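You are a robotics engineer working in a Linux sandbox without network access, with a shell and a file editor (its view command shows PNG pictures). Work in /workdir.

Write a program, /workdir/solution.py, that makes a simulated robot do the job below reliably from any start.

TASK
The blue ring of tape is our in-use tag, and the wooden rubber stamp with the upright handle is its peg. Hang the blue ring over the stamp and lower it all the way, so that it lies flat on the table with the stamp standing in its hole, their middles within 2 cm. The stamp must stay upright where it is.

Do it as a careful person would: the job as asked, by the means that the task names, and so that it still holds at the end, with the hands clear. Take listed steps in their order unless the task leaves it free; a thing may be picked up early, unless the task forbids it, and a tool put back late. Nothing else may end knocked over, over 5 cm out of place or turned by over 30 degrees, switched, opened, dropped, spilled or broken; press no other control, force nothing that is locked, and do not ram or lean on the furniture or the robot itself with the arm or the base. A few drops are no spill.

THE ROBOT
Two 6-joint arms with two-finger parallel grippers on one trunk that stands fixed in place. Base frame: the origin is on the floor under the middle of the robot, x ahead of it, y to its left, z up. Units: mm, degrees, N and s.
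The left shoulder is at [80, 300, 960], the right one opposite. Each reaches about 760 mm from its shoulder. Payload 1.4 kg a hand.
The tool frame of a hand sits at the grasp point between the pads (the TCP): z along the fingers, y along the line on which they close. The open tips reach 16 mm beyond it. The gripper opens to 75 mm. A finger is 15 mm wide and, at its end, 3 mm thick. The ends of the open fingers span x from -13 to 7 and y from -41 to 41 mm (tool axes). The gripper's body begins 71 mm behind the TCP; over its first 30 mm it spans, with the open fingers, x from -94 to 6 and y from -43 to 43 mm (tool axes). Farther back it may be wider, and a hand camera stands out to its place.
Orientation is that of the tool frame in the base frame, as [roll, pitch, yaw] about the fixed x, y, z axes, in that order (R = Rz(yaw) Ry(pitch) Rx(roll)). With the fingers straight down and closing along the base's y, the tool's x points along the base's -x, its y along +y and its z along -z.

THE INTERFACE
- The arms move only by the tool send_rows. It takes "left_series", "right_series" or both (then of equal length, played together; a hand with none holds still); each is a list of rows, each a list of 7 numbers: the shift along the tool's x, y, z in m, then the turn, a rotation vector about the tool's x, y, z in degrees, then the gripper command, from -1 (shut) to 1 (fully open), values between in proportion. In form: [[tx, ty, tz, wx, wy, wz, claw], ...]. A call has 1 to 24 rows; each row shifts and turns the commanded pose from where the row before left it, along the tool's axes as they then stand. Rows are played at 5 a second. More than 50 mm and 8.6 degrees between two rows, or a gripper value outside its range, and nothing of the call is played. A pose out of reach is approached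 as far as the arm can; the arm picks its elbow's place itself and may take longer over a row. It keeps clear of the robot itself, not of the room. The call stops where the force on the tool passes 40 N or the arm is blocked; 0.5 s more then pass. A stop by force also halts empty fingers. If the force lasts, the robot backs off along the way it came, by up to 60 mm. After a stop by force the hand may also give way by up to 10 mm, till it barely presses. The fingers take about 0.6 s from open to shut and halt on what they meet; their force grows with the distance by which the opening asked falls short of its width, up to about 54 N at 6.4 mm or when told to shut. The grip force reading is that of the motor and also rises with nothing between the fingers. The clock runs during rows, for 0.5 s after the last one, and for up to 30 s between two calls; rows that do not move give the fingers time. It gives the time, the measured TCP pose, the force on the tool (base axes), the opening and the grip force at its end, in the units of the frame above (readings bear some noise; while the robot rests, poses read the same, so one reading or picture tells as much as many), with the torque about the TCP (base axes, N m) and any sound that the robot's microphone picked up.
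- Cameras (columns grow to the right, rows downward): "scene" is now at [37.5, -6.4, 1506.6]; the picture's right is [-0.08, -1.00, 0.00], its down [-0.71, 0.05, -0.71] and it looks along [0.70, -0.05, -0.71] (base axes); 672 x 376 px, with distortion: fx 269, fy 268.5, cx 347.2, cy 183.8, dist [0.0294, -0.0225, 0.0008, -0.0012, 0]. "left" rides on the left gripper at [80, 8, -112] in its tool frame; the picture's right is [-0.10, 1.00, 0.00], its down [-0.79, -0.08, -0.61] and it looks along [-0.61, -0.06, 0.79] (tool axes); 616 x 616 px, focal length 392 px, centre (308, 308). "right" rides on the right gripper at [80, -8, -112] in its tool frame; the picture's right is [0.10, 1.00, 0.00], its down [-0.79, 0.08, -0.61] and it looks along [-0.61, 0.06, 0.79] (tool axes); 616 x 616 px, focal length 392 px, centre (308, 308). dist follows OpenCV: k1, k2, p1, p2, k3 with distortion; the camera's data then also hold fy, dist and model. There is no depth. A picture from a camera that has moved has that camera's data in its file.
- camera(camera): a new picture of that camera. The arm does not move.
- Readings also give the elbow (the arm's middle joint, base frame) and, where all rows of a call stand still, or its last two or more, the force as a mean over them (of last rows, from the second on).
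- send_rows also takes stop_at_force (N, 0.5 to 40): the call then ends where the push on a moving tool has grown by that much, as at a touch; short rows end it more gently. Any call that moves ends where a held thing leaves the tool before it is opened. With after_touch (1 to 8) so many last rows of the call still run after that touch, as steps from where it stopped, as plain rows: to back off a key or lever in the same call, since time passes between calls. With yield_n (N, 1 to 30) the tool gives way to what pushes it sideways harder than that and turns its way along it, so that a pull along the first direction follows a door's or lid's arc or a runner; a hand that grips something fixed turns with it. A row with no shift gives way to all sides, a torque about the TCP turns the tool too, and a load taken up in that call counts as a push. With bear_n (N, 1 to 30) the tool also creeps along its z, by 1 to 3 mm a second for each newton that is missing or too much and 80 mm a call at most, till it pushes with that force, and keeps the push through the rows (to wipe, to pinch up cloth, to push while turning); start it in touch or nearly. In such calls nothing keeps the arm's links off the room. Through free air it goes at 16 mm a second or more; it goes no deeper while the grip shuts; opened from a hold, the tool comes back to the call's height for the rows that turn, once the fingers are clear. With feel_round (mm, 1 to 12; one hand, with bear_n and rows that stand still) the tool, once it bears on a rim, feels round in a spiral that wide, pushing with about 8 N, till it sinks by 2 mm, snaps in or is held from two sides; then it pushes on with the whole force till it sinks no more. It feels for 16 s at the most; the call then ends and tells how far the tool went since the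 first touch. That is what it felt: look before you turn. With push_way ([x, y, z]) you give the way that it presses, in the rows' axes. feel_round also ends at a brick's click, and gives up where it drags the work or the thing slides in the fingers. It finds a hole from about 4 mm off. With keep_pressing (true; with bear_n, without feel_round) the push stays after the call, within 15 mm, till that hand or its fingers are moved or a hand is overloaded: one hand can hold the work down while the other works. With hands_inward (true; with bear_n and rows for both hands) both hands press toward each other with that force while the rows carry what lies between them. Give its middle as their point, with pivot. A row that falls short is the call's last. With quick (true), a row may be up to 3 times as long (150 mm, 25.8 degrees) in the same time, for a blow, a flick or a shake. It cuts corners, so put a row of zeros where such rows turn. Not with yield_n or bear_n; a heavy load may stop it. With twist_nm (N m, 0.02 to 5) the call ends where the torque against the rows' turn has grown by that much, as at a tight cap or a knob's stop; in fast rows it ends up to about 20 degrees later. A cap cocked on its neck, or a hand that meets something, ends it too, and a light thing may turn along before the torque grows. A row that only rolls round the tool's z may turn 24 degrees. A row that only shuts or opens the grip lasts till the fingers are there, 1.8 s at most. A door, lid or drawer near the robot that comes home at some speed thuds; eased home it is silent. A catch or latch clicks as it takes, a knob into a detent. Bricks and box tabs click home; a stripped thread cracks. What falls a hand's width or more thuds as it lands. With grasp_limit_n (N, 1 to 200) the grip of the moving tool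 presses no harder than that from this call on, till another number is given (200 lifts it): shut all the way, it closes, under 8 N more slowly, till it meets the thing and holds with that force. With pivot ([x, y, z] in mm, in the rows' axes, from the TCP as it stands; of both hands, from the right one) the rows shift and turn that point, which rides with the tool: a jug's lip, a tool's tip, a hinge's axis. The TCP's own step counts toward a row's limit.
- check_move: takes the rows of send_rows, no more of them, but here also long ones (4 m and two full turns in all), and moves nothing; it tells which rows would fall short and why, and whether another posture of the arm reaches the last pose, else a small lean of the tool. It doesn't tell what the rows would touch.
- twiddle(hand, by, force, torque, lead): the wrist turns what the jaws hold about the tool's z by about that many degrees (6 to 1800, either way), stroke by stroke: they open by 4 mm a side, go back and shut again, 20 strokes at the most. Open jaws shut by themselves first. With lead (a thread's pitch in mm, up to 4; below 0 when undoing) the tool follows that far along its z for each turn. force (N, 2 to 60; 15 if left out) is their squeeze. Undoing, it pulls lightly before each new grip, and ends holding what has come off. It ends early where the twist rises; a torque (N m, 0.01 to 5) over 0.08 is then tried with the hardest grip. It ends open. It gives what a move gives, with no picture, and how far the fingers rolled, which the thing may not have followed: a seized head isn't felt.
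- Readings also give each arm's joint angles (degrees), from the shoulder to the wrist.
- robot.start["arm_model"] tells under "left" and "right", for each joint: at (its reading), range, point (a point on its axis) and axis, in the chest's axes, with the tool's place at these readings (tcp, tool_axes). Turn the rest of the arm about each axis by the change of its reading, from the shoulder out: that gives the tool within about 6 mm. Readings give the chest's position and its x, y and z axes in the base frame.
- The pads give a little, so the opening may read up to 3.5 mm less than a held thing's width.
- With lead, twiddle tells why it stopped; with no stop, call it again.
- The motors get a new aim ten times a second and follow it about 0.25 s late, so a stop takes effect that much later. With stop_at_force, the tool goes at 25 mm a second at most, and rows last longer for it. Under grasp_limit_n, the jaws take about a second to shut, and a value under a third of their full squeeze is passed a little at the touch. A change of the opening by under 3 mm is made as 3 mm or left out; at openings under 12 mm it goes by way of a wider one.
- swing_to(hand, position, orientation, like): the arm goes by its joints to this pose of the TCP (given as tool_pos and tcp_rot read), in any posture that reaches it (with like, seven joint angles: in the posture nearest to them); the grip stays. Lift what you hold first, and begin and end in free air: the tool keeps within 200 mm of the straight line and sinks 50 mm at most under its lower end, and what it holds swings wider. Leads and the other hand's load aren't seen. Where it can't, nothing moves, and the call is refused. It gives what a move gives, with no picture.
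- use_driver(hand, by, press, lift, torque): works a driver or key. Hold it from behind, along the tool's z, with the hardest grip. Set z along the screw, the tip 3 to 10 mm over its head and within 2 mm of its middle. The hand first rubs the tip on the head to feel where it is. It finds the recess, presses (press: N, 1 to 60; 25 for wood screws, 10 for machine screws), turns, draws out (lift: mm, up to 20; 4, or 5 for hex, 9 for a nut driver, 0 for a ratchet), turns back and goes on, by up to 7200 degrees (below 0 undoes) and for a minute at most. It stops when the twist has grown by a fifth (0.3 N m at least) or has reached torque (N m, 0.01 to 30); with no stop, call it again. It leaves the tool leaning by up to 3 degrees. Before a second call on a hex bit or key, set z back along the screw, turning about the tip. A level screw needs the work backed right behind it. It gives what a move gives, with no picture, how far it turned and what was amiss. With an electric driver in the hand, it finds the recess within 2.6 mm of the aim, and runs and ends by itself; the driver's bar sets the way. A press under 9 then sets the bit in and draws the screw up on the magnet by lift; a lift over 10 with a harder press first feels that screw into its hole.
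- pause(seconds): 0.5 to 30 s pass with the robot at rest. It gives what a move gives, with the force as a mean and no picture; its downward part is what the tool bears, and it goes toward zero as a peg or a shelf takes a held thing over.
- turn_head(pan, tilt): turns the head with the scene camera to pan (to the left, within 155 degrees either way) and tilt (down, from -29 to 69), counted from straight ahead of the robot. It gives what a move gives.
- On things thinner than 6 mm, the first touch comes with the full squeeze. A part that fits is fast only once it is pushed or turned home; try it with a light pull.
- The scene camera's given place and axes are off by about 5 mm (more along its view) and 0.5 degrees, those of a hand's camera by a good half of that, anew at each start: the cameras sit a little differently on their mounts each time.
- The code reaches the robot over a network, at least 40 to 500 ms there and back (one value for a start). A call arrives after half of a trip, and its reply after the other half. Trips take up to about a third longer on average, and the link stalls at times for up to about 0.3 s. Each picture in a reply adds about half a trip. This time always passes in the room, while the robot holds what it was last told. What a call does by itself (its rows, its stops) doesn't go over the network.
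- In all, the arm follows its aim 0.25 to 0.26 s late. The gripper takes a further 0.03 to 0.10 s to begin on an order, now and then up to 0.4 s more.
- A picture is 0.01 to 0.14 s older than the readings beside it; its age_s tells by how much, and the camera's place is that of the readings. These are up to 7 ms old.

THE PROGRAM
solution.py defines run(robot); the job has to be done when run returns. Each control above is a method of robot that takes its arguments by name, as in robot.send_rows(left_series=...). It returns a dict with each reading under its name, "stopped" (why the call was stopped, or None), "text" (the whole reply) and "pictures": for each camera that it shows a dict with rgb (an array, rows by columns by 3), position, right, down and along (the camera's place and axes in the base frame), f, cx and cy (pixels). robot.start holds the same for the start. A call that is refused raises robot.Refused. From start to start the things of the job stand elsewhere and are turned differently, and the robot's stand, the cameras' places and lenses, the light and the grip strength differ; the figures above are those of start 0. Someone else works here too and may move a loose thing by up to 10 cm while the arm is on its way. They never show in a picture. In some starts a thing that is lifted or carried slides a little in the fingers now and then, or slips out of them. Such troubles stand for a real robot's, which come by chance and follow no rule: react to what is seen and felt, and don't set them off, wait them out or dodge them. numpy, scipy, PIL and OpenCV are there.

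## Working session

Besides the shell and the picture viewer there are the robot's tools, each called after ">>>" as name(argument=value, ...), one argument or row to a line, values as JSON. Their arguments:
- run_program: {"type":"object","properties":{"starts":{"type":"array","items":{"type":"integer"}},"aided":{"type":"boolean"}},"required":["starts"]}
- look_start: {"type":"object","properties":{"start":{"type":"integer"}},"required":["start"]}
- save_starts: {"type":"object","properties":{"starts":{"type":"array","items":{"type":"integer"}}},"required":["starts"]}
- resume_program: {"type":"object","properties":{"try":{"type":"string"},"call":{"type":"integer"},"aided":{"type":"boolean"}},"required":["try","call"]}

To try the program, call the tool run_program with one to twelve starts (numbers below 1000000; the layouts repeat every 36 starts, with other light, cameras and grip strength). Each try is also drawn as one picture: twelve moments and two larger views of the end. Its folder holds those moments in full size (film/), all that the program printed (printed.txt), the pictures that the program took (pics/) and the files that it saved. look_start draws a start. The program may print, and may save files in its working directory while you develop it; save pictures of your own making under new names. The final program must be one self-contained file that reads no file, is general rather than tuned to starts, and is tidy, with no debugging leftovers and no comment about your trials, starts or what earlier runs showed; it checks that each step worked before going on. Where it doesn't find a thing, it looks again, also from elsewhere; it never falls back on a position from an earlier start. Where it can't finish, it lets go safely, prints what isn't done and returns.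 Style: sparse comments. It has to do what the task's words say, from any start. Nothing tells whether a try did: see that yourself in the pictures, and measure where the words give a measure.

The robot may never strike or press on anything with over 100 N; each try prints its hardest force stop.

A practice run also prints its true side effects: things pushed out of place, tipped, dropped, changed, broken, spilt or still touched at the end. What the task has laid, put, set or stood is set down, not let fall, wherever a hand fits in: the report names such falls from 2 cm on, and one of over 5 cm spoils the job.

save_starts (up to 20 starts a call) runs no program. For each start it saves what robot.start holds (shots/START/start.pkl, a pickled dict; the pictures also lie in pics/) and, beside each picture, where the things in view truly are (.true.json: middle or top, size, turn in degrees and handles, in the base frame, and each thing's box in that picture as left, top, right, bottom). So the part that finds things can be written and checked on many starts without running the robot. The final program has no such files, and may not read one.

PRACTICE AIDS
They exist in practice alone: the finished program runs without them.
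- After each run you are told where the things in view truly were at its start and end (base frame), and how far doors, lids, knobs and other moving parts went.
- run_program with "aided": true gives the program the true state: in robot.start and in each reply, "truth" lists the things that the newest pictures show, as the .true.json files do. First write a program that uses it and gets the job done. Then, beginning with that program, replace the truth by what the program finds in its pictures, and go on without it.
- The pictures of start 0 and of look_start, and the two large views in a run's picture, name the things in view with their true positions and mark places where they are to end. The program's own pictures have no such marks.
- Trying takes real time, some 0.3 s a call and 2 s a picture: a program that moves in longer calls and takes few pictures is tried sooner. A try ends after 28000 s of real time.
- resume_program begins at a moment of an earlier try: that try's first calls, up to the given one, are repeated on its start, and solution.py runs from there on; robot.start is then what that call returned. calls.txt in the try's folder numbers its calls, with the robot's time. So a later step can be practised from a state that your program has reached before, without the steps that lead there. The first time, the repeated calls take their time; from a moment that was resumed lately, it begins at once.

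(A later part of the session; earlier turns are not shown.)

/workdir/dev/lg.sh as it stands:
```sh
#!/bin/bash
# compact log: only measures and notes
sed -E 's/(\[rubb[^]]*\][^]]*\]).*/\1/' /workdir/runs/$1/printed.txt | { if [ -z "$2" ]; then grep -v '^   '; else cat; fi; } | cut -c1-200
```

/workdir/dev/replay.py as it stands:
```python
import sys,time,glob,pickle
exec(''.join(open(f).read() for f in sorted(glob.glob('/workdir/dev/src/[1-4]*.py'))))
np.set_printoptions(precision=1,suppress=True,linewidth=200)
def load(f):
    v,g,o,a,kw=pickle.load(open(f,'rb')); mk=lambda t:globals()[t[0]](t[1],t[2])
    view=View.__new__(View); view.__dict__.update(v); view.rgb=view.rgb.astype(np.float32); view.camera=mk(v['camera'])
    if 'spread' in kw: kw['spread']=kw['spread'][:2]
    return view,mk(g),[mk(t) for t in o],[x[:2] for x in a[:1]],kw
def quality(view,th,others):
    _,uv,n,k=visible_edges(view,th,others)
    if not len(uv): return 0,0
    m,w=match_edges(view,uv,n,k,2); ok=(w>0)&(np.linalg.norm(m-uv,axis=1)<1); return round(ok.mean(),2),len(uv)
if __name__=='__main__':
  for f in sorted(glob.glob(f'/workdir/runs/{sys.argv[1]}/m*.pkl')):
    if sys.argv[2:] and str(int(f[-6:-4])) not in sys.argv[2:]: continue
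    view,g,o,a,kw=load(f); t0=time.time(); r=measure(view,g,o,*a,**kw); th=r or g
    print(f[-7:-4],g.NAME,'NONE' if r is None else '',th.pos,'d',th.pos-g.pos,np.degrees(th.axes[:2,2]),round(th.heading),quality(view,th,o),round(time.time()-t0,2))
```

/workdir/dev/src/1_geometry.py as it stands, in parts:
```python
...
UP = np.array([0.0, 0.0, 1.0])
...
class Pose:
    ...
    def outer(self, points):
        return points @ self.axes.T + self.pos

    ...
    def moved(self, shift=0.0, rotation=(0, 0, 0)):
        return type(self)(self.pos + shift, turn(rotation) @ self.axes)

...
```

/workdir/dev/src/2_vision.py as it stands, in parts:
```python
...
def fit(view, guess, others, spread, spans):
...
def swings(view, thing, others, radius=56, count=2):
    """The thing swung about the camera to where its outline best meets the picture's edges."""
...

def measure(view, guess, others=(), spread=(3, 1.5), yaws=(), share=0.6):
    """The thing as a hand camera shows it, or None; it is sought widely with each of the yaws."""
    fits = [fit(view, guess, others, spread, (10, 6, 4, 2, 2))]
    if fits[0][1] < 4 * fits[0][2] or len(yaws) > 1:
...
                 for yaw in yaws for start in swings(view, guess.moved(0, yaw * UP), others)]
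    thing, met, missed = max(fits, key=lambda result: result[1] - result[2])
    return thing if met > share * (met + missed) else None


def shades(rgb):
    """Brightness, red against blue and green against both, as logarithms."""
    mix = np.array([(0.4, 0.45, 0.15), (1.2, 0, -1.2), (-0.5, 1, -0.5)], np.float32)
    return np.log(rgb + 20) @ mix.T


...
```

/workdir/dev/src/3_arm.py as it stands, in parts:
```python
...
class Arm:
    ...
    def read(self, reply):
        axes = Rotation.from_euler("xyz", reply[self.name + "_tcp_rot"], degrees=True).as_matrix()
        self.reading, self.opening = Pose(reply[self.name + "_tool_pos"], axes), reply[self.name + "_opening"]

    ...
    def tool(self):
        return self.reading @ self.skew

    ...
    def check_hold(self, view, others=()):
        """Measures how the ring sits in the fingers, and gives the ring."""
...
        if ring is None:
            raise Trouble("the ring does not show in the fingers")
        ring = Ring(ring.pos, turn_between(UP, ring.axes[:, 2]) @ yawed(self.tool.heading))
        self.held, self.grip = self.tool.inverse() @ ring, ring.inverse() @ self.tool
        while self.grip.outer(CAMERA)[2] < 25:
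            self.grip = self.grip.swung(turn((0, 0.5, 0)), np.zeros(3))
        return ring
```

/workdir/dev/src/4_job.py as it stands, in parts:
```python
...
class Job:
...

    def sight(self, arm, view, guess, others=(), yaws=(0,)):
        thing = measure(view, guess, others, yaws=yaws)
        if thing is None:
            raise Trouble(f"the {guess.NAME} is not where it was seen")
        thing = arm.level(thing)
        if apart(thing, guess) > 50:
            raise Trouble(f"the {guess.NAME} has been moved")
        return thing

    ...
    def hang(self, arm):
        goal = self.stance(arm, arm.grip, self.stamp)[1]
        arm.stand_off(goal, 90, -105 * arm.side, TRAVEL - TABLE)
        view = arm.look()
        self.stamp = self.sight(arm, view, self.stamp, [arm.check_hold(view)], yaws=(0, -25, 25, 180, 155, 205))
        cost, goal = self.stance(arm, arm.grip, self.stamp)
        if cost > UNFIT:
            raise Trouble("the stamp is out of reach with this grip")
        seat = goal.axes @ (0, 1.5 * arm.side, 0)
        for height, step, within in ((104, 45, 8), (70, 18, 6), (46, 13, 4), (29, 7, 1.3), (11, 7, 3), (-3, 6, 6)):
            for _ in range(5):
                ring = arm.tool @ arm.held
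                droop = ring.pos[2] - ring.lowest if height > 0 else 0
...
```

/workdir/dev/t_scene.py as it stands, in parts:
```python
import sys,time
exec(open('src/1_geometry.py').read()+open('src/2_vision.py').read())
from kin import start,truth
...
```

View /workdir/view/a.png

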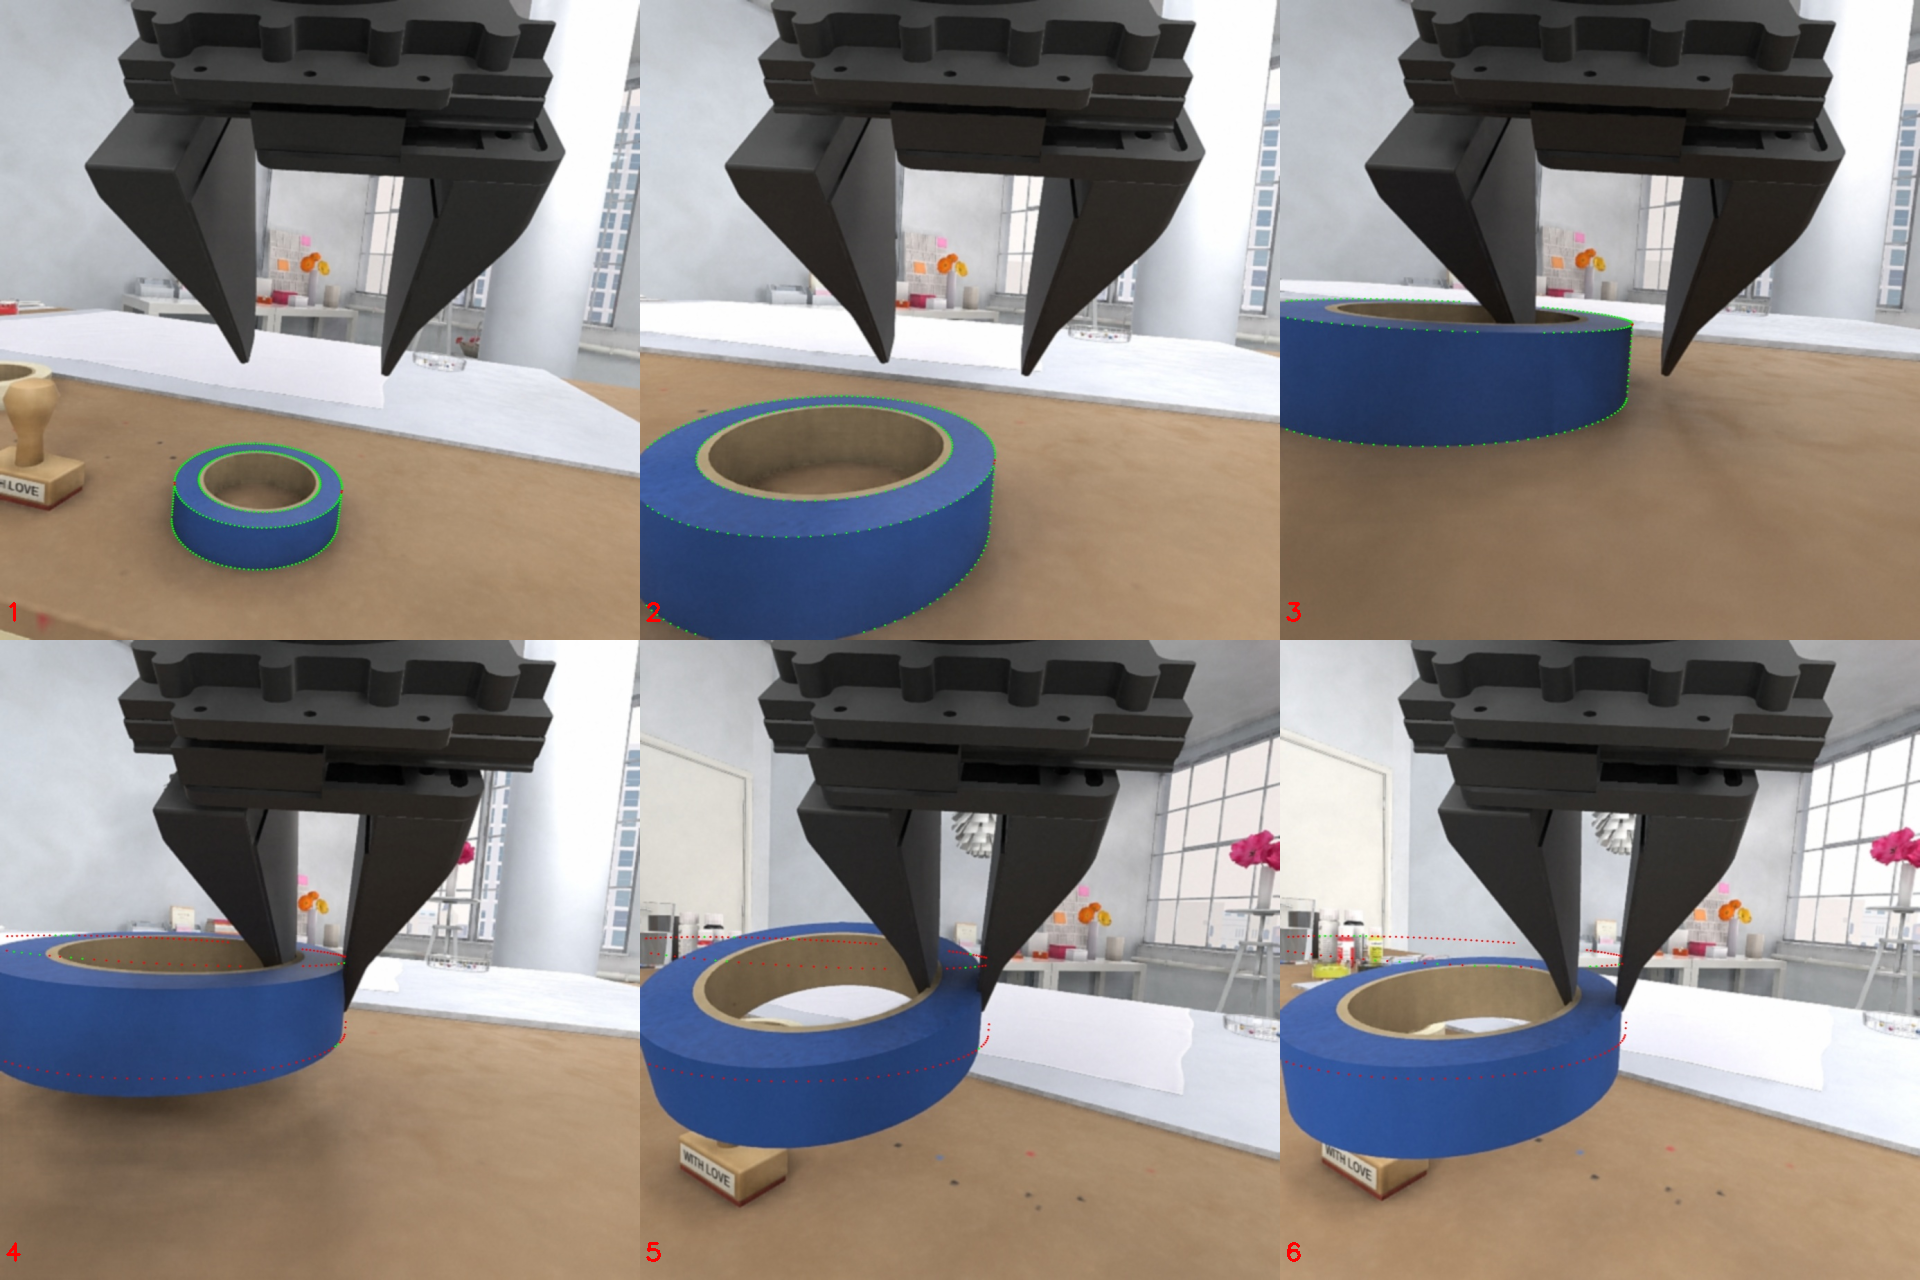

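```bash
cd /workdir/dev; python3 - <<'E'
s=open('src/2_vision.py').read()
a=s.index('def measure('); b=s.index('def shades(')
s=s[:a]+'''def measure(view, guess, others=(), spread=(3, 1.5), turns=(np.zeros(3),), trusted=True):
    """The thing as a hand camera shows it, or None.

    Unless a trusted guess fits as it is, it is sought widely, in each of the given turns."""
    fits = [fit(view, guess, others, spread, (10, 6, 4, 2, 2))]
    if fits[0][1] < 5 * fits[0][2] or not trusted:
        fits += [fit(view, start, others, (15, 6), (12, 8, 6, 4, 2, 2))
                 for rotation in turns for start in swings(view, guess.moved(0, rotation), others)]
    thing, met, missed = max(fits, key=lambda result: result[1] - result[2])
    return thing if met > 1.5 * missed else None


'''+s[b:]
open('src/2_vision.py','w').write(s)
s=open('src/3_arm.py').read()
s=s.replace('''        ring = measure(view, self.tool @ self.held, others, spread=(3, 3), yaws=(0,))
''','''        pivots = np.outer(np.arange(-30, 31, 6), self.tool.axes[:, 1])
        ring = measure(view, self.tool @ self.held, others, (3, 3), pivots)
''')
open('src/3_arm.py','w').write(s)
s=open('src/4_job.py').read()
s=s.replace("others=(), yaws=(0,)):\n        thing = measure(view, guess, others, yaws=yaws)","others=(), **search):\n        thing = measure(view, guess, others, **search)")
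s=s.replace("yaws=(0, -25, 25, 180, 155, 205))","turns=np.outer((0, -25, 25, 180, 155, 205), UP), trusted=False)").replace(", yaws=(0,))",")")
open('src/4_job.py','w').write(s)
E
cat > t_held.py <<'E'
from replay import *
for d,ns in (('008_start6',(4,5,6)),('008_start16',(4,5)),('008_start21',(7,8,18)),('007_start0',(6,18))):
  for n in ns:
    view,g,o,a,kw=load(f'/workdir/runs/{d}/m{n:02d}.pkl'); t0=time.time()
    r=measure(view,g,o,(3,3),np.outer(np.arange(-30,31,6),view.camera.axes[:,0])); th=r or g
    print(d,n,'NONE' if r is None else '',th.pos,'d',th.pos-g.pos,np.degrees(th.axes[:2,2]),round(th.tilt,1),quality(view,th,o),round(time.time()-t0,2))
E
python3 t_held.py; grep -n "" ../runs/008_start6/calls.txt | sed -n 15,26p | cut -c1-200;  ./lg.sh 008_start21 all | sed -n 16,26p; ./lg.sh 008_start16 all | sed -n 16,40p
```

```text
008_start6 4  [653.4 -80.5 936.1] d [ 3.8  1.3 -1. ] [-4.9 -0.5] 4.9 (np.float64(0.97), 209) 0.62
008_start6 5  [ 588.1  -34.5 1021.9] d [10.3  8.2 -6.7] [-15.5  -7.7] 17.6 (np.float64(0.91), 244) 0.6
008_start6 6  [ 586.1  -35.8 1010.6] d [  9.4   6.  -16.5] [-8.  -2.4] 8.3 (np.float64(0.94), 249) 0.62
008_start16 4 NONE [529.6 -93.3 945.7] d [0. 0. 0.] [-0.   0.3] 0.3 (np.float64(0.11), 212) 0.63
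008_start16 5  [ 621.2  372.4 1020.9] d [-1.   2.  -0.2] [-18.2  -3.4] 18.8 (np.float64(0.94), 211) 0.02
008_start21 7  [511.3 440.  925. ] d [6.8 2.2 0.3] [-0.  0.] 0.1 (np.float64(0.79), 219) 0.64
008_start21 8  [ 212.6  691.4 1025.8] d [-0.2  0.2 -0.1] [ -3.8 -11. ] 11.7 (np.float64(0.92), 221) 0.02
008_start21 18  [415.5 531.5 906.5] d [ 1.9 -0.6 -1. ] [-3.   1.6] 3.4 (np.float64(0.87), 206) 0.02
007_start0 6  [ 595.8 -209.6  928.9] d [ 0.3 -0.6 -0.6] [-3.9 -0.5] 4.0 (np.float64(0.98), 210) 0.63
007_start0 18  [573.2  -2.4 904.6] d [ 0.7  2.1 -4.6] [0.9 0.7] 1.1 (np.float64(0.95), 198) 0.75
15:15 34.2 s send_rows
16:16 35.3 s send_rows
17:17 36.4 s send_rows
18:18 36.8 s camera
19:19 39.6 s send_rows
20:20 40.9 s send_rows
21:21 42.2 s send_rows
22:22 43.3 s send_rows
23:23 43.7 s camera
24:24 45.5 s send_rows
25:25 51.2 s send_rows
26:26 54.1 s send_rows
     30.5 l n1 at [499.7 439.3 893.2] h16 t0.3 bias [ 0.1 -1.4 -4.4] [-0.2  0.6  0.2] sl169 o46.7 F [0.9, 0.0, 2.0] 
 M3 blue ring  [501.1 437.4 894.4] d[ 0.3 -1.4 -0.2] tilt [ 0. -0.] h0 q0.87/237 0.0s [mask [495.0, 438.0, 912.0] t0] [rubb [409.0, 539.0, 939.0] t0 y-45.0]
     33.9 l n4 at [499.6 438.4 892.6] h16 t0.1 bias [ 0.2 -0.5 -3.9] [-0.   0.4  0.2] sl169 o19.0 F [0.4, 0.2, 1.7] 
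     35.3 l n2 at [495.6 437.7 894.2] h17 t1.3 bias [4.2 0.2 9.6] [ 0.2 -1.   0.2] sl162 o19.0 F [-1.8, 0.0, -3.4] 
     37.8 l n2 at [501.5 438.7 924.2] h17 t0.1 bias [0. 0. 0.] [0. 0. 0.] sl151 o0.0 F [0.9, 0.9, -0.4] stopped in row 2 (left hand): the held thing left the tool; the commanded pose is now the measur
Trying again: left arm: the ring slipped out.
>> survey 37.8
     39.6 l n4 at [ 501.4  438.4 1027.6] h17 t0.1 bias [0.1 0.3 0.4] [0.  0.1 0.1] sl87 o0.0 F [-4.1, -1.2, -3.1] 
     44.0 l n17 at [ 233.7  596.4 1030.9] h60 t0.5 bias [-3.7 -2.  -2.9] [-0.5  0.2  0.5] sl165 o0.0 F [4.0, 2.6, 3.5] 
<< survey [494.2 429.6 900. ] [405.  529.2 900. ] -40 [mask [499.0, 440.0, 912.0] t0] [rubb [409.0, 539.0, 939.0] t0 y-45.0]
>> pick 44.0
     37.4 l n1 at [527.8 -97.8 930.2] h-40 t0.5 bias [2.6 1.2 4.8] [-0.4 -0.4  0. ] sl31 o46.9 F [7.9, -8.3, 1.7] 
     38.4 l n1 at [528.2 -94.1 919.1] h-40 t0.7 bias [ 3.   0.1 10.2] [-0.9 -1.1 -0.2] sl37 o46.9 F [5.7, -6.4, 1.8] 
     39.5 l n1 at [530.1 -93.5 916.3] h-40 t0.6 bias [2.6 0.2 7.5] [-0.7 -0.5 -0.3] sl42 o46.9 F [7.9, -9.2, 1.0] 
 M3 blue ring  [529.5 -93.  914.6] d[-0.2  0.4  1.1] tilt [-0.2 -0. ] h2 q0.71/238 0.1s [mask [533.0, -90.0, 912.0] t0] [rubb [600.0, 112.0, 939.0] t0 y-90.0]
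     42.5 l n4 at [530.1 -92.8 915.5] h-40 t0.3 bias [ 2.6 -0.6  8.1] [-0.7 -0.6 -0.1] sl42 o18.2 F [-1.9, 0.6, 0.0] 
     43.7 l n2 at [528.1 -91.1 929.2] h-40 t0.4 bias [ 4.6 -2.2  9.4] [-1.3 -1.1 -0.2] sl36 o18.2 F [-4.8, 5.2, -3.5] 
     44.9 l n2 at [530.2 -93.  946.7] h-40 t0.5 bias [ 4.5 -2.   8.3] [-1.  -1.  -0.2] sl30 o18.2 F [-11.8, 10.0, -4.5] 
 M4 blue ring NONE [529.6 -93.3 945.7] d[0. 0. 0.] tilt [-0.   0.3] h2 q0.11/212 0.1s [mask [532.0, -90.0, 946.0] t0] [rubb [600.0, 112.0, 939.0] t0 y-90.0]
Trying again: the ring does not show in the fingers.
>> survey 44.9
     46.9 l n3 at [ 533.6  -96.4 1029.9] h-40 t3.8 bias [ 1.1  1.4 -1.9] [ 0.2  0.  -0.1] sl3 o18.2 F [-7.5, 5.8, -5.0] 
     56.6 l n40 at [ 232.7  592.8 1026.3] h59 t0.6 bias [-2.7  1.5  1.7] [ 0.5 -0.3  0.8] sl185 o18.2 F [3.0, 2.2, 1.1] 
<< survey None [585.9 115.7 900. ] -100 [mask [237.0, 585.0, 1024.0] t1] [rubb [600.0, 112.0, 939.0] t0 y-90.0]
>> hang 56.6
     65.6 l n24 at [ 622.5  370.3 1022.3] h-73 t18.9 bias [ 2.2 -4.8  5.7] [-0.5 -0.9 -0.9] sl4 o18.2 F [-12.2, -4.5, -6.3] 
 M5 blue ring  [ 621.2  372.4 1020.9] d[-1.   2.  -0.2] tilt [-18.2  -3.4] h-31 q0.94/211 0.0s [mask [618.0, 363.0, 1018.0] t13] [rubb [600.0, 112.0, 939.0] t0 y-90.0]
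 M6 stamp  [618.6 104.9 897.1] d[ 32.7 -10.8  -2.9] tilt [-6.9 -2.1] h-89 q0.83/134 0.5s [mask [618.0, 363.0, 1018.0] t13] [rubb [600.0, 112.0, 939.0] t0 y-90.0]
     68.0 l n3 at [ 618.3  329.2 1008.7] h-73 t9.1 bias [ 1.4 -0.8 12. ] [ 0.4 -1.8 -0.2] sl18 o18.2 F [4.5, 2.8, 0.6] 
     69.4 l n3 at [ 613.5  294.7 1014.2] h-72 t7.9 bias [ 2.5 -1.3 13.3] [ 0.4 -2.3 -0.2] sl28 o18.2 F [7.8, 2.6, 2.5] 
     71.0 l n3 at [ 612.8  254.9 1014.2] h-72 t6.7 bias [ 1.8 -0.9 14.9] [ 0.  -2.3 -0.1] sl33 o18.2 F [-2.1, -0.5, -3.1] 
     72.4 l n3 at [ 608.7  217.7 1014.5] h-71 t5.0 bias [ 2.6 -2.3 16.6] [-0.  -2.3  0. ] sl34 o18.2 F [3.7, 0.6, -1.5] 
     74.0 l n3 at [ 605.4  177.6 1024.7] h-71 t4.3 bias [ 4.1 -2.4  8.4] [-0.  -1.4  0.1] sl31 o18.2 F [-12.2, 0.3, -6.9] 
     75.7 l n4 at [ 604.6  139.4 1020.4] h-70 t1.9 bias [ 3.8 -3.2  5. ] [-0.  -1.2 -0.2] sl25 o18.2 F [-11.2, 2.1, -6.3] 
     77.1 l n3 at [ 601.4   99.7 1018.7] h-70 t0.3 bias [ 4.  -3.3  3.6] [-0.2 -1.  -0.2] sl17 o18.2 F [-10.2, 2.8, -6.1] 
 M7 blue ring  [ 602.    99.4 1018.9] d[ 0.6 -0.3  0.2] tilt [-0.6 -0.1] h-70 q0.94/211 0.0s [mask [605.0, 99.0, 1023.0] t4] [rubb [600.0, 112.0, 939.0] t0 y-90.0]
```

```bash
cd /workdir/dev; ls; wc -l src/*; cat build.sh; cat src/1_geometry.py
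```

```text
__pycache__
build.sh
calib.py
exp1.py
exp2.py
explib.py
fing.py
fit1.py
kin.py
learncol.py
lg.sh
mm.py
mont.py
pnp0.py
reach.py
replay.py
scene1.py
src
t_held.py
t_plan.py
t_scene.py
tail.py
track1.py
v_edges.py
zoom.py
  220 src/1_geometry.py
  210 src/2_vision.py
  162 src/3_arm.py
  186 src/4_job.py
  778 total
#!/bin/bash
cd /workdir/dev
if [ "$1" = final ]; then cat src/[1-4]*.py > ../solution.py; else cat src/[1-4]*.py tail.py > ../solution.py; fi
python3 -m py_compile ../solution.py && echo built $1
"""Hangs the blue ring of tape over the rubber stamp and lowers it to the table.

The scene camera finds both things. One hand takes the ring by its wall, and that hand's camera
guides it down over the stamp by fitting the outlines of both. Units are mm and degrees.
"""
import cv2
import numpy as np
from scipy.ndimage import map_coordinates
from scipy.spatial import cKDTree
from scipy.spatial.transform import Rotation

UP = np.array([0.0, 0.0, 1.0])
CORNERS = np.array([(-1, -1), (1, -1), (1, 1), (-1, 1)])
TABLE = 900.0

RING_RADIUS, CORE_RADIUS, HOLE_RADIUS, RING_HEIGHT = 56.0, 41.1, 38.0, 24.9
BLOCK, SOLE = np.array([31.0, 14.9]), np.array([29.9, 13.9])
SOLE_TOP, BLOCK_TOP, STAMP_TOP = 3.0, 21.0, 78.0
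HANDLE = np.array([(7.95, BLOCK_TOP), (6.85, 39.7), (12.95, 56), (15.45, 65.9), (11.95, 75), (3, STAMP_TOP),
                   (0, STAMP_TOP)])
LABEL = np.array([(27.05 * x, -15.25, 11.85 + 6.1 * z) for x, z in CORNERS])

# Kinds of edge, by the step in colour from outside to inside.
ANY, BLUE, BRIGHT, WHITE, RED = range(5)
STEPS = np.array([(0, 0, 0), (-0.75, -0.2, 0.6), (0.58, 0.58, 0.58), (0, 0.45, 0.9), (-0.1, -0.85, -0.5)])


class Trouble(Exception):
    """A step did not work out."""


# ---------------------------------------------------------------- geometry

def unit(v):
    return v / np.linalg.norm(v, axis=-1, keepdims=True)


def turn(vector):
    return Rotation.from_rotvec(vector, degrees=True).as_matrix()


def twist(axes):
    return Rotation.from_matrix(axes).as_rotvec(degrees=True)


def yawed(heading):
    return turn(np.multiply.outer(heading, UP))


def turn_between(a, b):
    axis = np.cross(a, b)
    sine = np.linalg.norm(axis)
    return turn(axis / max(sine, 1e-9) * np.degrees(np.arctan2(sine, a @ b)))


def bearing(v):
    return np.degrees(np.arctan2(v[1], v[0]))


def apart(a, b):
    return np.hypot(*(a.pos - b.pos)[:2])


class Pose:
    def __init__(self, pos, axes=np.eye(3)):
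        self.pos, self.axes = np.asarray(pos, float), axes

    def __matmul__(self, other):
        return type(other)(self.pos + self.axes @ other.pos, self.axes @ other.axes)

    def inverse(self):
        return Pose(-self.pos @ self.axes, self.axes.T)

    def outer(self, points):
        return points @ self.axes.T + self.pos

    def inner(self, points):
        return (points - self.pos) @ self.axes

    def moved(self, shift=0.0, rotation=(0, 0, 0)):
        return type(self)(self.pos + shift, turn(rotation) @ self.axes)

    def swung(self, rotation, centre):
        return type(self)(centre + rotation @ (self.pos - centre), rotation @ self.axes)

    @property
    def heading(self):
        return bearing((self.axes[1, 1], -self.axes[0, 1]))

    @property
    def tilt(self):
        return np.degrees(np.arccos(np.clip(self.axes[2, 2], -1, 1)))


# ---------------------------------------------------------------- the two things
# An edge is a row of point, tangent, inward direction and kind, in the thing's own frame.

def line(a, b, inward, kind):
    a, b = np.array(a, float), np.array(b, float)
    n = max(2, int(np.linalg.norm(b - a) / 2))
    points = a + np.outer((np.arange(n) + 1) / (n + 1), b - a)
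    return np.hstack([points, np.tile([*unit(b - a), *inward, kind], (n, 1))])


def arc(r, z, angles, inward, kind):
    c, s, one = np.cos(angles), np.sin(angles), np.ones_like(angles)
    return np.stack([r * c, r * s, z * one, -s, c, 0 * one,
                     inward[0] * c, inward[0] * s, inward[1] * one, kind * one], 1)


def round_angles(count):
    return np.linspace(0, 2 * np.pi, count, endpoint=False)


def lathe_edges(profile, eye, kind, crease):
    """Outline of a turned shape as seen from eye; profile holds (r, z) from foot to top."""
    edges, profile = [], np.array(profile, float)
    along = unit(np.diff(profile, axis=0))
    normals = along[:, ::-1] * [1, -1]
    distance, facing = np.hypot(*eye[:2]), np.arctan2(eye[1], eye[0])
    for i, ((r, z), (nr, nz)) in enumerate(zip(profile, normals)):
        cosine = (nr * r - nz * (eye[2] - z)) / (nr * distance) if abs(nr) > 1e-6 else 2
        for side in (-1, 1) if abs(cosine) < 1 else ():
            angle = facing + side * np.arccos(cosine)
            out = np.array([np.cos(angle), np.sin(angle)])
            r_next, z_next = profile[i + 1]
            edges.append(line([*(r * out), z], [*(r_next * out), z_next], [*(-nr * out), -nz], kind))
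        if i and along[i - 1] @ normals[i] > 0:
            angles = round_angles(int(2.5 * r))
            below, above = (n[0] * (distance * np.cos(angles - facing) - r) + n[1] * (eye[2] - z) > 0
                            for n in normals[i - 1:i + 1])
            edges.append(arc(r, z, angles[below != above], -normals[i - 1] - normals[i], kind))
            if i == crease:
                edges.append(arc(r, z, angles[below & above], along[i], BRIGHT))
    return edges


def drum(*profile):
    return np.array([(r * np.cos(a), r * np.sin(a), z) for r, z in profile for a in round_angles(20)])


def slab(half, *heights):
    return np.array([(*(corner * half), z) for corner in CORNERS for z in heights])


class Ring(Pose):
    """The blue ring; its origin is the middle of its lower face."""
    NAME, YAWS, LIKENESS, ON_WOOD = "blue ring", (0,), 0.5, 0.1
    HULL = drum((RING_RADIUS, 0), (RING_RADIUS, RING_HEIGHT))

    @staticmethod
    def edges(eye):
        profile = [(HOLE_RADIUS, 0), (RING_RADIUS, 0), (RING_RADIUS, RING_HEIGHT), (HOLE_RADIUS, RING_HEIGHT)]
        edges = lathe_edges(profile, eye, BLUE, 2)
        if eye[2] > RING_HEIGHT + 15:
            edges.append(arc(CORE_RADIUS, RING_HEIGHT, round_angles(100), (1, 0), BLUE))
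        return np.vstack(edges)

    @staticmethod
    def contains(points, grow):
        r, z = np.hypot(points[..., 0], points[..., 1]), points[..., 2]
        return (r > HOLE_RADIUS - grow) & (r < RING_RADIUS + grow) & (z > -grow) & (z < RING_HEIGHT + grow)

    @staticmethod
    def patches(eye):
        return [(drum((RING_RADIUS + 12, 0)), (140, 108, 80)),
                (Ring.HULL, (45, 62, 105)),
                (drum((RING_RADIUS, RING_HEIGHT)), (70, 100, 160)),
                (drum((CORE_RADIUS, RING_HEIGHT)), (120, 98, 72))]

    @property
    def lowest(self):
        return self.pos[2] - RING_RADIUS * np.sin(np.radians(self.tilt))


class Stamp(Pose):
    """The stamp; its origin is the middle of its sole, x runs along the block, the label faces -y."""
    NAME, YAWS, LIKENESS, ON_WOOD = "stamp", range(0, 360, 20), 0.73, 0.4
    HULL = np.vstack([slab(BLOCK, 0, BLOCK_TOP), drum(*HANDLE[3:5])])

    @staticmethod
    def edges(eye):
        def rounded(a, b, out):
            normal = unit(np.cross(b - a, eye - a))
            normal *= np.sign(normal @ out)
            return line(a + 2 * normal, b + 2 * normal, -normal, ANY)

        edges = lathe_edges(HANDLE, eye, ANY, 4)
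        edges.append(arc(*HANDLE[0], np.arctan2(eye[1], eye[0]) + np.linspace(-1.2, 1.2, 9), (1, 0), BRIGHT))
        sole, low, high = slab(SOLE, 0), slab(BLOCK - 2, SOLE_TOP + 2), slab(BLOCK - 2, BLOCK_TOP - 2)
        outs = [np.array([*(CORNERS[i - 1] + CORNERS[i]) / 2, 0]) for i in range(4)]
        seen = [out @ eye > np.abs(out[:2]) @ BLOCK for out in outs]
        for i, out in enumerate(outs):
            edges.append(line(sole[i - 1], sole[i], UP, RED) if seen[i] else rounded(high[i - 1], high[i], out + UP))
            if seen[i] != seen[i - 1]:
                edges.append(rounded(low[i - 1], high[i - 1], out + outs[i - 1]))
            if unit(eye - LABEL.mean(0))[1] < -0.2:
                edges.append(line(LABEL[i - 1], LABEL[i], -out[[0, 2, 1]], WHITE))
        return np.vstack(edges)

    @staticmethod
    def contains(points, grow):
        block = (np.abs(points - 12 * UP) < np.array([*(BLOCK - 0.5), 8]) + grow).all(-1)
        radius = np.interp(points[..., 2], HANDLE[:, 1], HANDLE[:, 0], -9, -9)
        return block | (np.hypot(points[..., 0], points[..., 1]) < radius + grow)

    @staticmethod
    def patches(eye):
        label = [(LABEL, (197, 172, 145)), ((LABEL - 12 * UP) * [0.85, 1, 0.33] + 12 * UP, (114, 98, 82))]
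        return [(slab(BLOCK + 16, 0), (148, 114, 84)),
                (slab(BLOCK + 7, 0), (132, 100, 73)),
                (slab(SOLE, 0, SOLE_TOP), (50, 10, 22)),
                (slab(BLOCK, SOLE_TOP, BLOCK_TOP), (138, 103, 69)),
                (slab(BLOCK, BLOCK_TOP), (202, 162, 118)),
                *(label if eye[1] < -BLOCK[1] else []),
                (drum(*HANDLE[:3]), (143, 102, 61)),
                (drum(*HANDLE[2:5]), (190, 146, 96)),
                (drum(HANDLE[4]), (224, 180, 129))]
```

```bash
cd /workdir/dev; cat src/2_vision.py
```

```text
# ---------------------------------------------------------------- pictures

class View:
    def __init__(self, picture):
        self.rgb = cv2.GaussianBlur(np.asarray(picture["rgb"], np.float32), (0, 0), 0.7)
        axes = Rotation.from_matrix([picture[key] for key in ("right", "down", "along")]).as_matrix().T
        self.camera = Pose(picture["position"], axes)
        self.focal = np.array([picture["f"], picture.get("fy", picture["f"])])
        self.centre = np.array([picture["cx"], picture["cy"]]) - 0.5
        self.dist = np.array(picture.get("dist", np.zeros(5)), float)
        self.clear = np.pad(np.ones(np.array(self.rgb.shape[:2]) - 10, np.uint8), 5)

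    def distort(self, xy):
        k1, k2, p1, p2, _ = self.dist
        x, y = xy[..., 0], xy[..., 1]
        r2 = np.minimum(x * x + y * y, 2.5)
        gain = 1 + k1 * r2 + k2 * r2 * r2
        return np.stack([x * gain + 2 * p1 * x * y + p2 * (r2 + 2 * x * x),
                         y * gain + 2 * p2 * x * y + p1 * (r2 + 2 * y * y)], -1)

    def project(self, points):
        local = self.camera.inner(points)
        return self.distort(local[..., :2] / np.maximum(local[..., 2:], 1.0)) * self.focal + self.centre

    def ray(self, pixel):
        xy = seen = (pixel - self.centre) / self.focal
        for _ in range(5):
            xy = xy + seen - self.distort(xy)
        return self.camera.axes @ unit(np.append(xy, 1.0))

    def on_table(self, pixel):
        ray = self.ray(pixel)
        return self.camera.pos + ray * (TABLE - self.camera.pos[2]) / ray[2]

    def fill(self, mask, points, value):
        cv2.fillConvexPoly(mask, cv2.convexHull(self.project(points).round().astype(np.int32)), value)


def sample(image, pixels, order=0):
    return map_coordinates(image, [pixels[..., 1], pixels[..., 0]], order=order)


def visible_edges(view, thing, others):
    """Own-frame points, pixels, inward normals and kinds of the edges that should show."""
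    eye = view.camera.pos
    edges = thing.edges(thing.inner(eye))
    points = thing.outer(edges[:, :3])
    rays = points[:, None] + unit(eye - points)[:, None] * np.arange(2.0, 120, 2)[:, None]
    shown = sample(view.clear, view.project(points)) > 0
    for body in (thing, *others):
        shown &= ~body.contains(body.inner(rays), -0.4 if body is thing else 1.5).any(1)
    edges = edges[shown]
    pixels, ahead, inside = (view.project(thing.outer(edges[:, :3] + 0.1 * step))
                             for step in (0, edges[:, 3:6], edges[:, 6:9]))
    normals = unit(ahead - pixels)[:, ::-1] * [1, -1]
    normals *= np.sign(((inside - pixels) * normals).sum(1))[:, None]
    return edges[:, :3], pixels, normals, edges[:, 9].astype(int)


def match_edges(view, pixels, normals, kinds, span):
    """The picture's edge of the right kind within span of each pixel, and a weight for it."""
    steps = np.arange(-span - 1, span + 1.01, 0.5)
    across = pixels[:, None] + steps[:, None] * normals[:, None]
    colour = np.stack([sample(view.rgb[..., c], across, 1) for c in range(3)], -1)
    slope = colour[:, 2:] - colour[:, :-2]
    strength = np.where(kinds[:, None] == ANY, np.linalg.norm(slope, axis=2),
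                        np.einsum("nsc,nc->ns", slope, STEPS[kinds]))
    middle = strength[:, 1:-1]
    peaks = (middle >= strength[:, :-2]) & (middle > strength[:, 2:]) & (middle > 2.5)
    score = peaks * np.sqrt(np.abs(middle)) * np.exp(-(steps[2:-2] / span) ** 2)
    rows, best = np.arange(len(pixels)), score.argmax(1)
    a, b, c = (strength[rows, best + k] for k in range(3))
    weights = (score[rows, best] > 0) * np.clip(b / 12, 0, 1)
    offsets = steps[best + 2] + 0.25 * (a - c) / np.minimum(a - 2 * b + c, -1e-6)
    return pixels + np.where(weights > 0, offsets, 0)[:, None] * normals, weights


def fit(view, guess, others, spread, spans):
    """Fits the outline to the picture; spread is the doubt in the guess's place and angles.

    Gives the thing and the numbers of its edge points that were met and missed."""
    trust, change, thing = np.repeat(spread, 3) ** -2.0, np.zeros(6), guess
    trust[5] = 1e6 if isinstance(guess, Ring) else trust[5] / 2
    for span in spans:
        own, pixels, normals, kinds = visible_edges(view, thing, others)
        if len(own) < 20:
            return guess, 0, 20
        found, weights = match_edges(view, pixels, normals, kinds, span)
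        for _ in range(5):
            points = thing.outer(own)
            gaps, *nudged = (((view.project(points + step) - found) * normals).sum(1) for step in (0, *np.eye(3)))
            slopes = np.stack(nudged, 1) - gaps[:, None]
            slopes = np.hstack([slopes, np.radians(np.cross(points - thing.pos, slopes))])
            weighted = slopes.T * 2 * weights / (1 + (4 * gaps / span) ** 2)
            change -= np.linalg.solve(weighted @ slopes + np.diag(trust), weighted @ gaps + trust * change)
            thing = guess.moved(change[:3], change[3:])
    met = int(((weights > 0) & (np.abs(gaps) < 1)).sum())
    return thing, met, len(own) - met


def swings(view, thing, others, radius=56, count=2):
    """The thing swung about the camera to where its outline best meets the picture's edges."""
    _, pixels, normals, kinds = visible_edges(view, thing, others)
    if len(pixels) < 20:
        return
    small = cv2.GaussianBlur(cv2.pyrDown(view.rgb), (0, 0), 0.8)
    across, down = (np.pad(cv2.Sobel(small, -1, *order) / 8, ((radius, radius), (radius, radius), (0, 0)))
                    for order in ((1, 0), (0, 1)))
    size = 2 * radius + 1
    score = np.zeros((size, size), np.float32)
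    for (u, v), normal, kind in zip((pixels / 2).round().astype(int), normals, kinds):
        slope = across[v:v + size, u:u + size] * normal[0] + down[v:v + size, u:u + size] * normal[1]
        score += np.tanh((np.linalg.norm(slope, axis=2) / 2 if kind == ANY else slope @ STEPS[kind]) / 9)
    middle = pixels.mean(0)
    for _ in range(count):
        peak = cv2.minMaxLoc(score)[3]
        cv2.circle(score, peak, 5, -1e3, -1)
        yield thing.swung(turn_between(view.ray(middle), view.ray(middle + 2 * (np.array(peak) - radius))),
                          view.camera.pos)


def measure(view, guess, others=(), spread=(3, 1.5), turns=(np.zeros(3),), trusted=True):
    """The thing as a hand camera shows it, or None.

    Unless a trusted guess fits as it is, it is sought widely, in each of the given turns."""
    fits = [fit(view, guess, others, spread, (10, 6, 4, 2, 2))]
    if fits[0][1] < 5 * fits[0][2] or not trusted:
        fits += [fit(view, start, others, (15, 6), (12, 8, 6, 4, 2, 2))
                 for rotation in turns for start in swings(view, guess.moved(0, rotation), others)]
    thing, met, missed = max(fits, key=lambda result: result[1] - result[2])
    return thing if met > 1.5 * missed else None


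def shades(rgb):
    """Brightness, red against blue and green against both, as logarithms."""
    mix = np.array([(0.4, 0.45, 0.15), (1.2, 0, -1.2), (-0.5, 1, -0.5)], np.float32)
    return np.log(rgb + 20) @ mix.T


def portrait(view, thing):
    """A painted picture of the thing on the table, its mask and its corner in the view."""
    patches = [(view.project(thing.outer(points)), colour)
               for points, colour in thing.patches(thing.inner(view.camera.pos))]
    pixels = np.vstack([outline for outline, _ in patches])
    corner = np.floor(pixels.min(0)).astype(int) - 1
    size = np.ceil(pixels.max(0)).astype(int) + 2 - corner
    canvas = np.zeros((4 * size[1], 4 * size[0], 4), np.uint8)
    for outline, colour in patches:
        hull = cv2.convexHull(((outline - corner) * 4 + 1.5).round().astype(np.int32))
        cv2.fillConvexPoly(canvas, hull, (*colour, 255))
    image = cv2.resize(canvas, tuple(size), interpolation=cv2.INTER_AREA).astype(np.float32)
    image = cv2.GaussianBlur(image, (0, 0), 0.9)
    rgb = image[..., :3] * 255 / np.maximum(image[..., 3:], 1)
    return shades(rgb)[..., :2], (image[..., 3] > 180).astype(np.uint8), corner


def table_grid(gap):
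    x, y = np.meshgrid(np.arange(0, 900, gap), np.arange(-1000, 1000, gap))
    return np.stack([x, y, np.full(x.shape, TABLE)], -1)


class Overview:
    """A picture of the table: its bare wood, and where the things stand on it."""

    def __init__(self, view):
        self.view, self.shades = view, shades(view.rgb)
        tones = np.stack([sample(self.shades[..., c], view.project(table_grid(10))) for c in range(3)], -1)
        brown = tones[(tones[..., 0] > 4.3) & (tones[..., 1] > 0.25)]
        off = self.shades - (np.median(brown, axis=0) if len(brown) else 0)
        self.wood = (np.abs(off - (-0.05, 0.05, 0)) < (0.4, 0.22, 0.06)).all(-1).astype(np.uint8)

    def likeness(self, guess, reach):
        """How well the picture matches the thing within reach of the guess, and where."""
        view, middle = self.view, self.view.project(guess.pos)
        image, mask, corner = portrait(view, guess)
        margin = np.abs(view.project(guess.pos + slab(reach, 0)) - middle).max(0).astype(int) + 1
        (u0, v0), (u1, v1) = np.maximum([corner - margin, corner + margin + mask.shape[::-1]], 0)
        window, wood = self.shades[v0:v1, u0:u1, :2], self.wood[v0:v1, u0:u1]
        if (np.array(wood.shape) < mask.shape).any():
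            return -1.0, guess
        score = cv2.matchTemplate(window, image, cv2.TM_CCOEFF_NORMED, mask=mask)
        on_wood = cv2.matchTemplate(wood, mask, cv2.TM_CCORR) > guess.ON_WOOD * mask.sum()
        _, best, _, at = cv2.minMaxLoc(np.where(on_wood & np.isfinite(score), score, np.float32(-1)))
        return best, type(guess)(view.on_table(middle + (u0, v0) + at - corner), guess.axes)

    def find(self, kind):
        near_wood = cv2.dilate(self.wood, np.ones((31, 31), np.uint8))
        places = table_grid(120).reshape(-1, 3)
        places = places[sample(near_wood, self.view.project(places)) > 0]
        rough = [max((self.likeness(kind(place, yawed(yaw)), 65) for yaw in kind.YAWS[::2]), key=lambda m: m[0])
                 for place in places]
        fine = [self.likeness(kind(thing.pos, yawed(yaw)), 8)
                for _, thing in sorted(rough, key=lambda m: -m[0])[:4] for yaw in kind.YAWS]
        score, thing = max(fine, key=lambda m: m[0], default=(-1, None))
        return thing if score > kind.LIKENESS else None

    def chart(self, things):
        """Points on the table that other things take up, and places with room for the ring."""
        bare = self.wood.copy()
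        for thing in things:
            self.view.fill(bare, thing.outer(thing.HULL * 1.2), 1)
        grid = table_grid(5)
        bare = cv2.medianBlur(sample(bare, self.view.project(grid)), 5)
        outline = max(cv2.findContours(bare, cv2.RETR_EXTERNAL, cv2.CHAIN_APPROX_SIMPLE)[0], key=cv2.contourArea)
        top = cv2.fillConvexPoly(np.zeros_like(bare), cv2.convexHull(outline), 1)
        taken = (cv2.erode(top, np.ones((11, 11), np.uint8)) > 0) & (bare == 0)
        roomy = 5 * cv2.distanceTransform(top & bare, cv2.DIST_L2, 5) > RING_RADIUS + 15
        return grid[taken], grid[::4, ::4][roomy[::4, ::4]]
```

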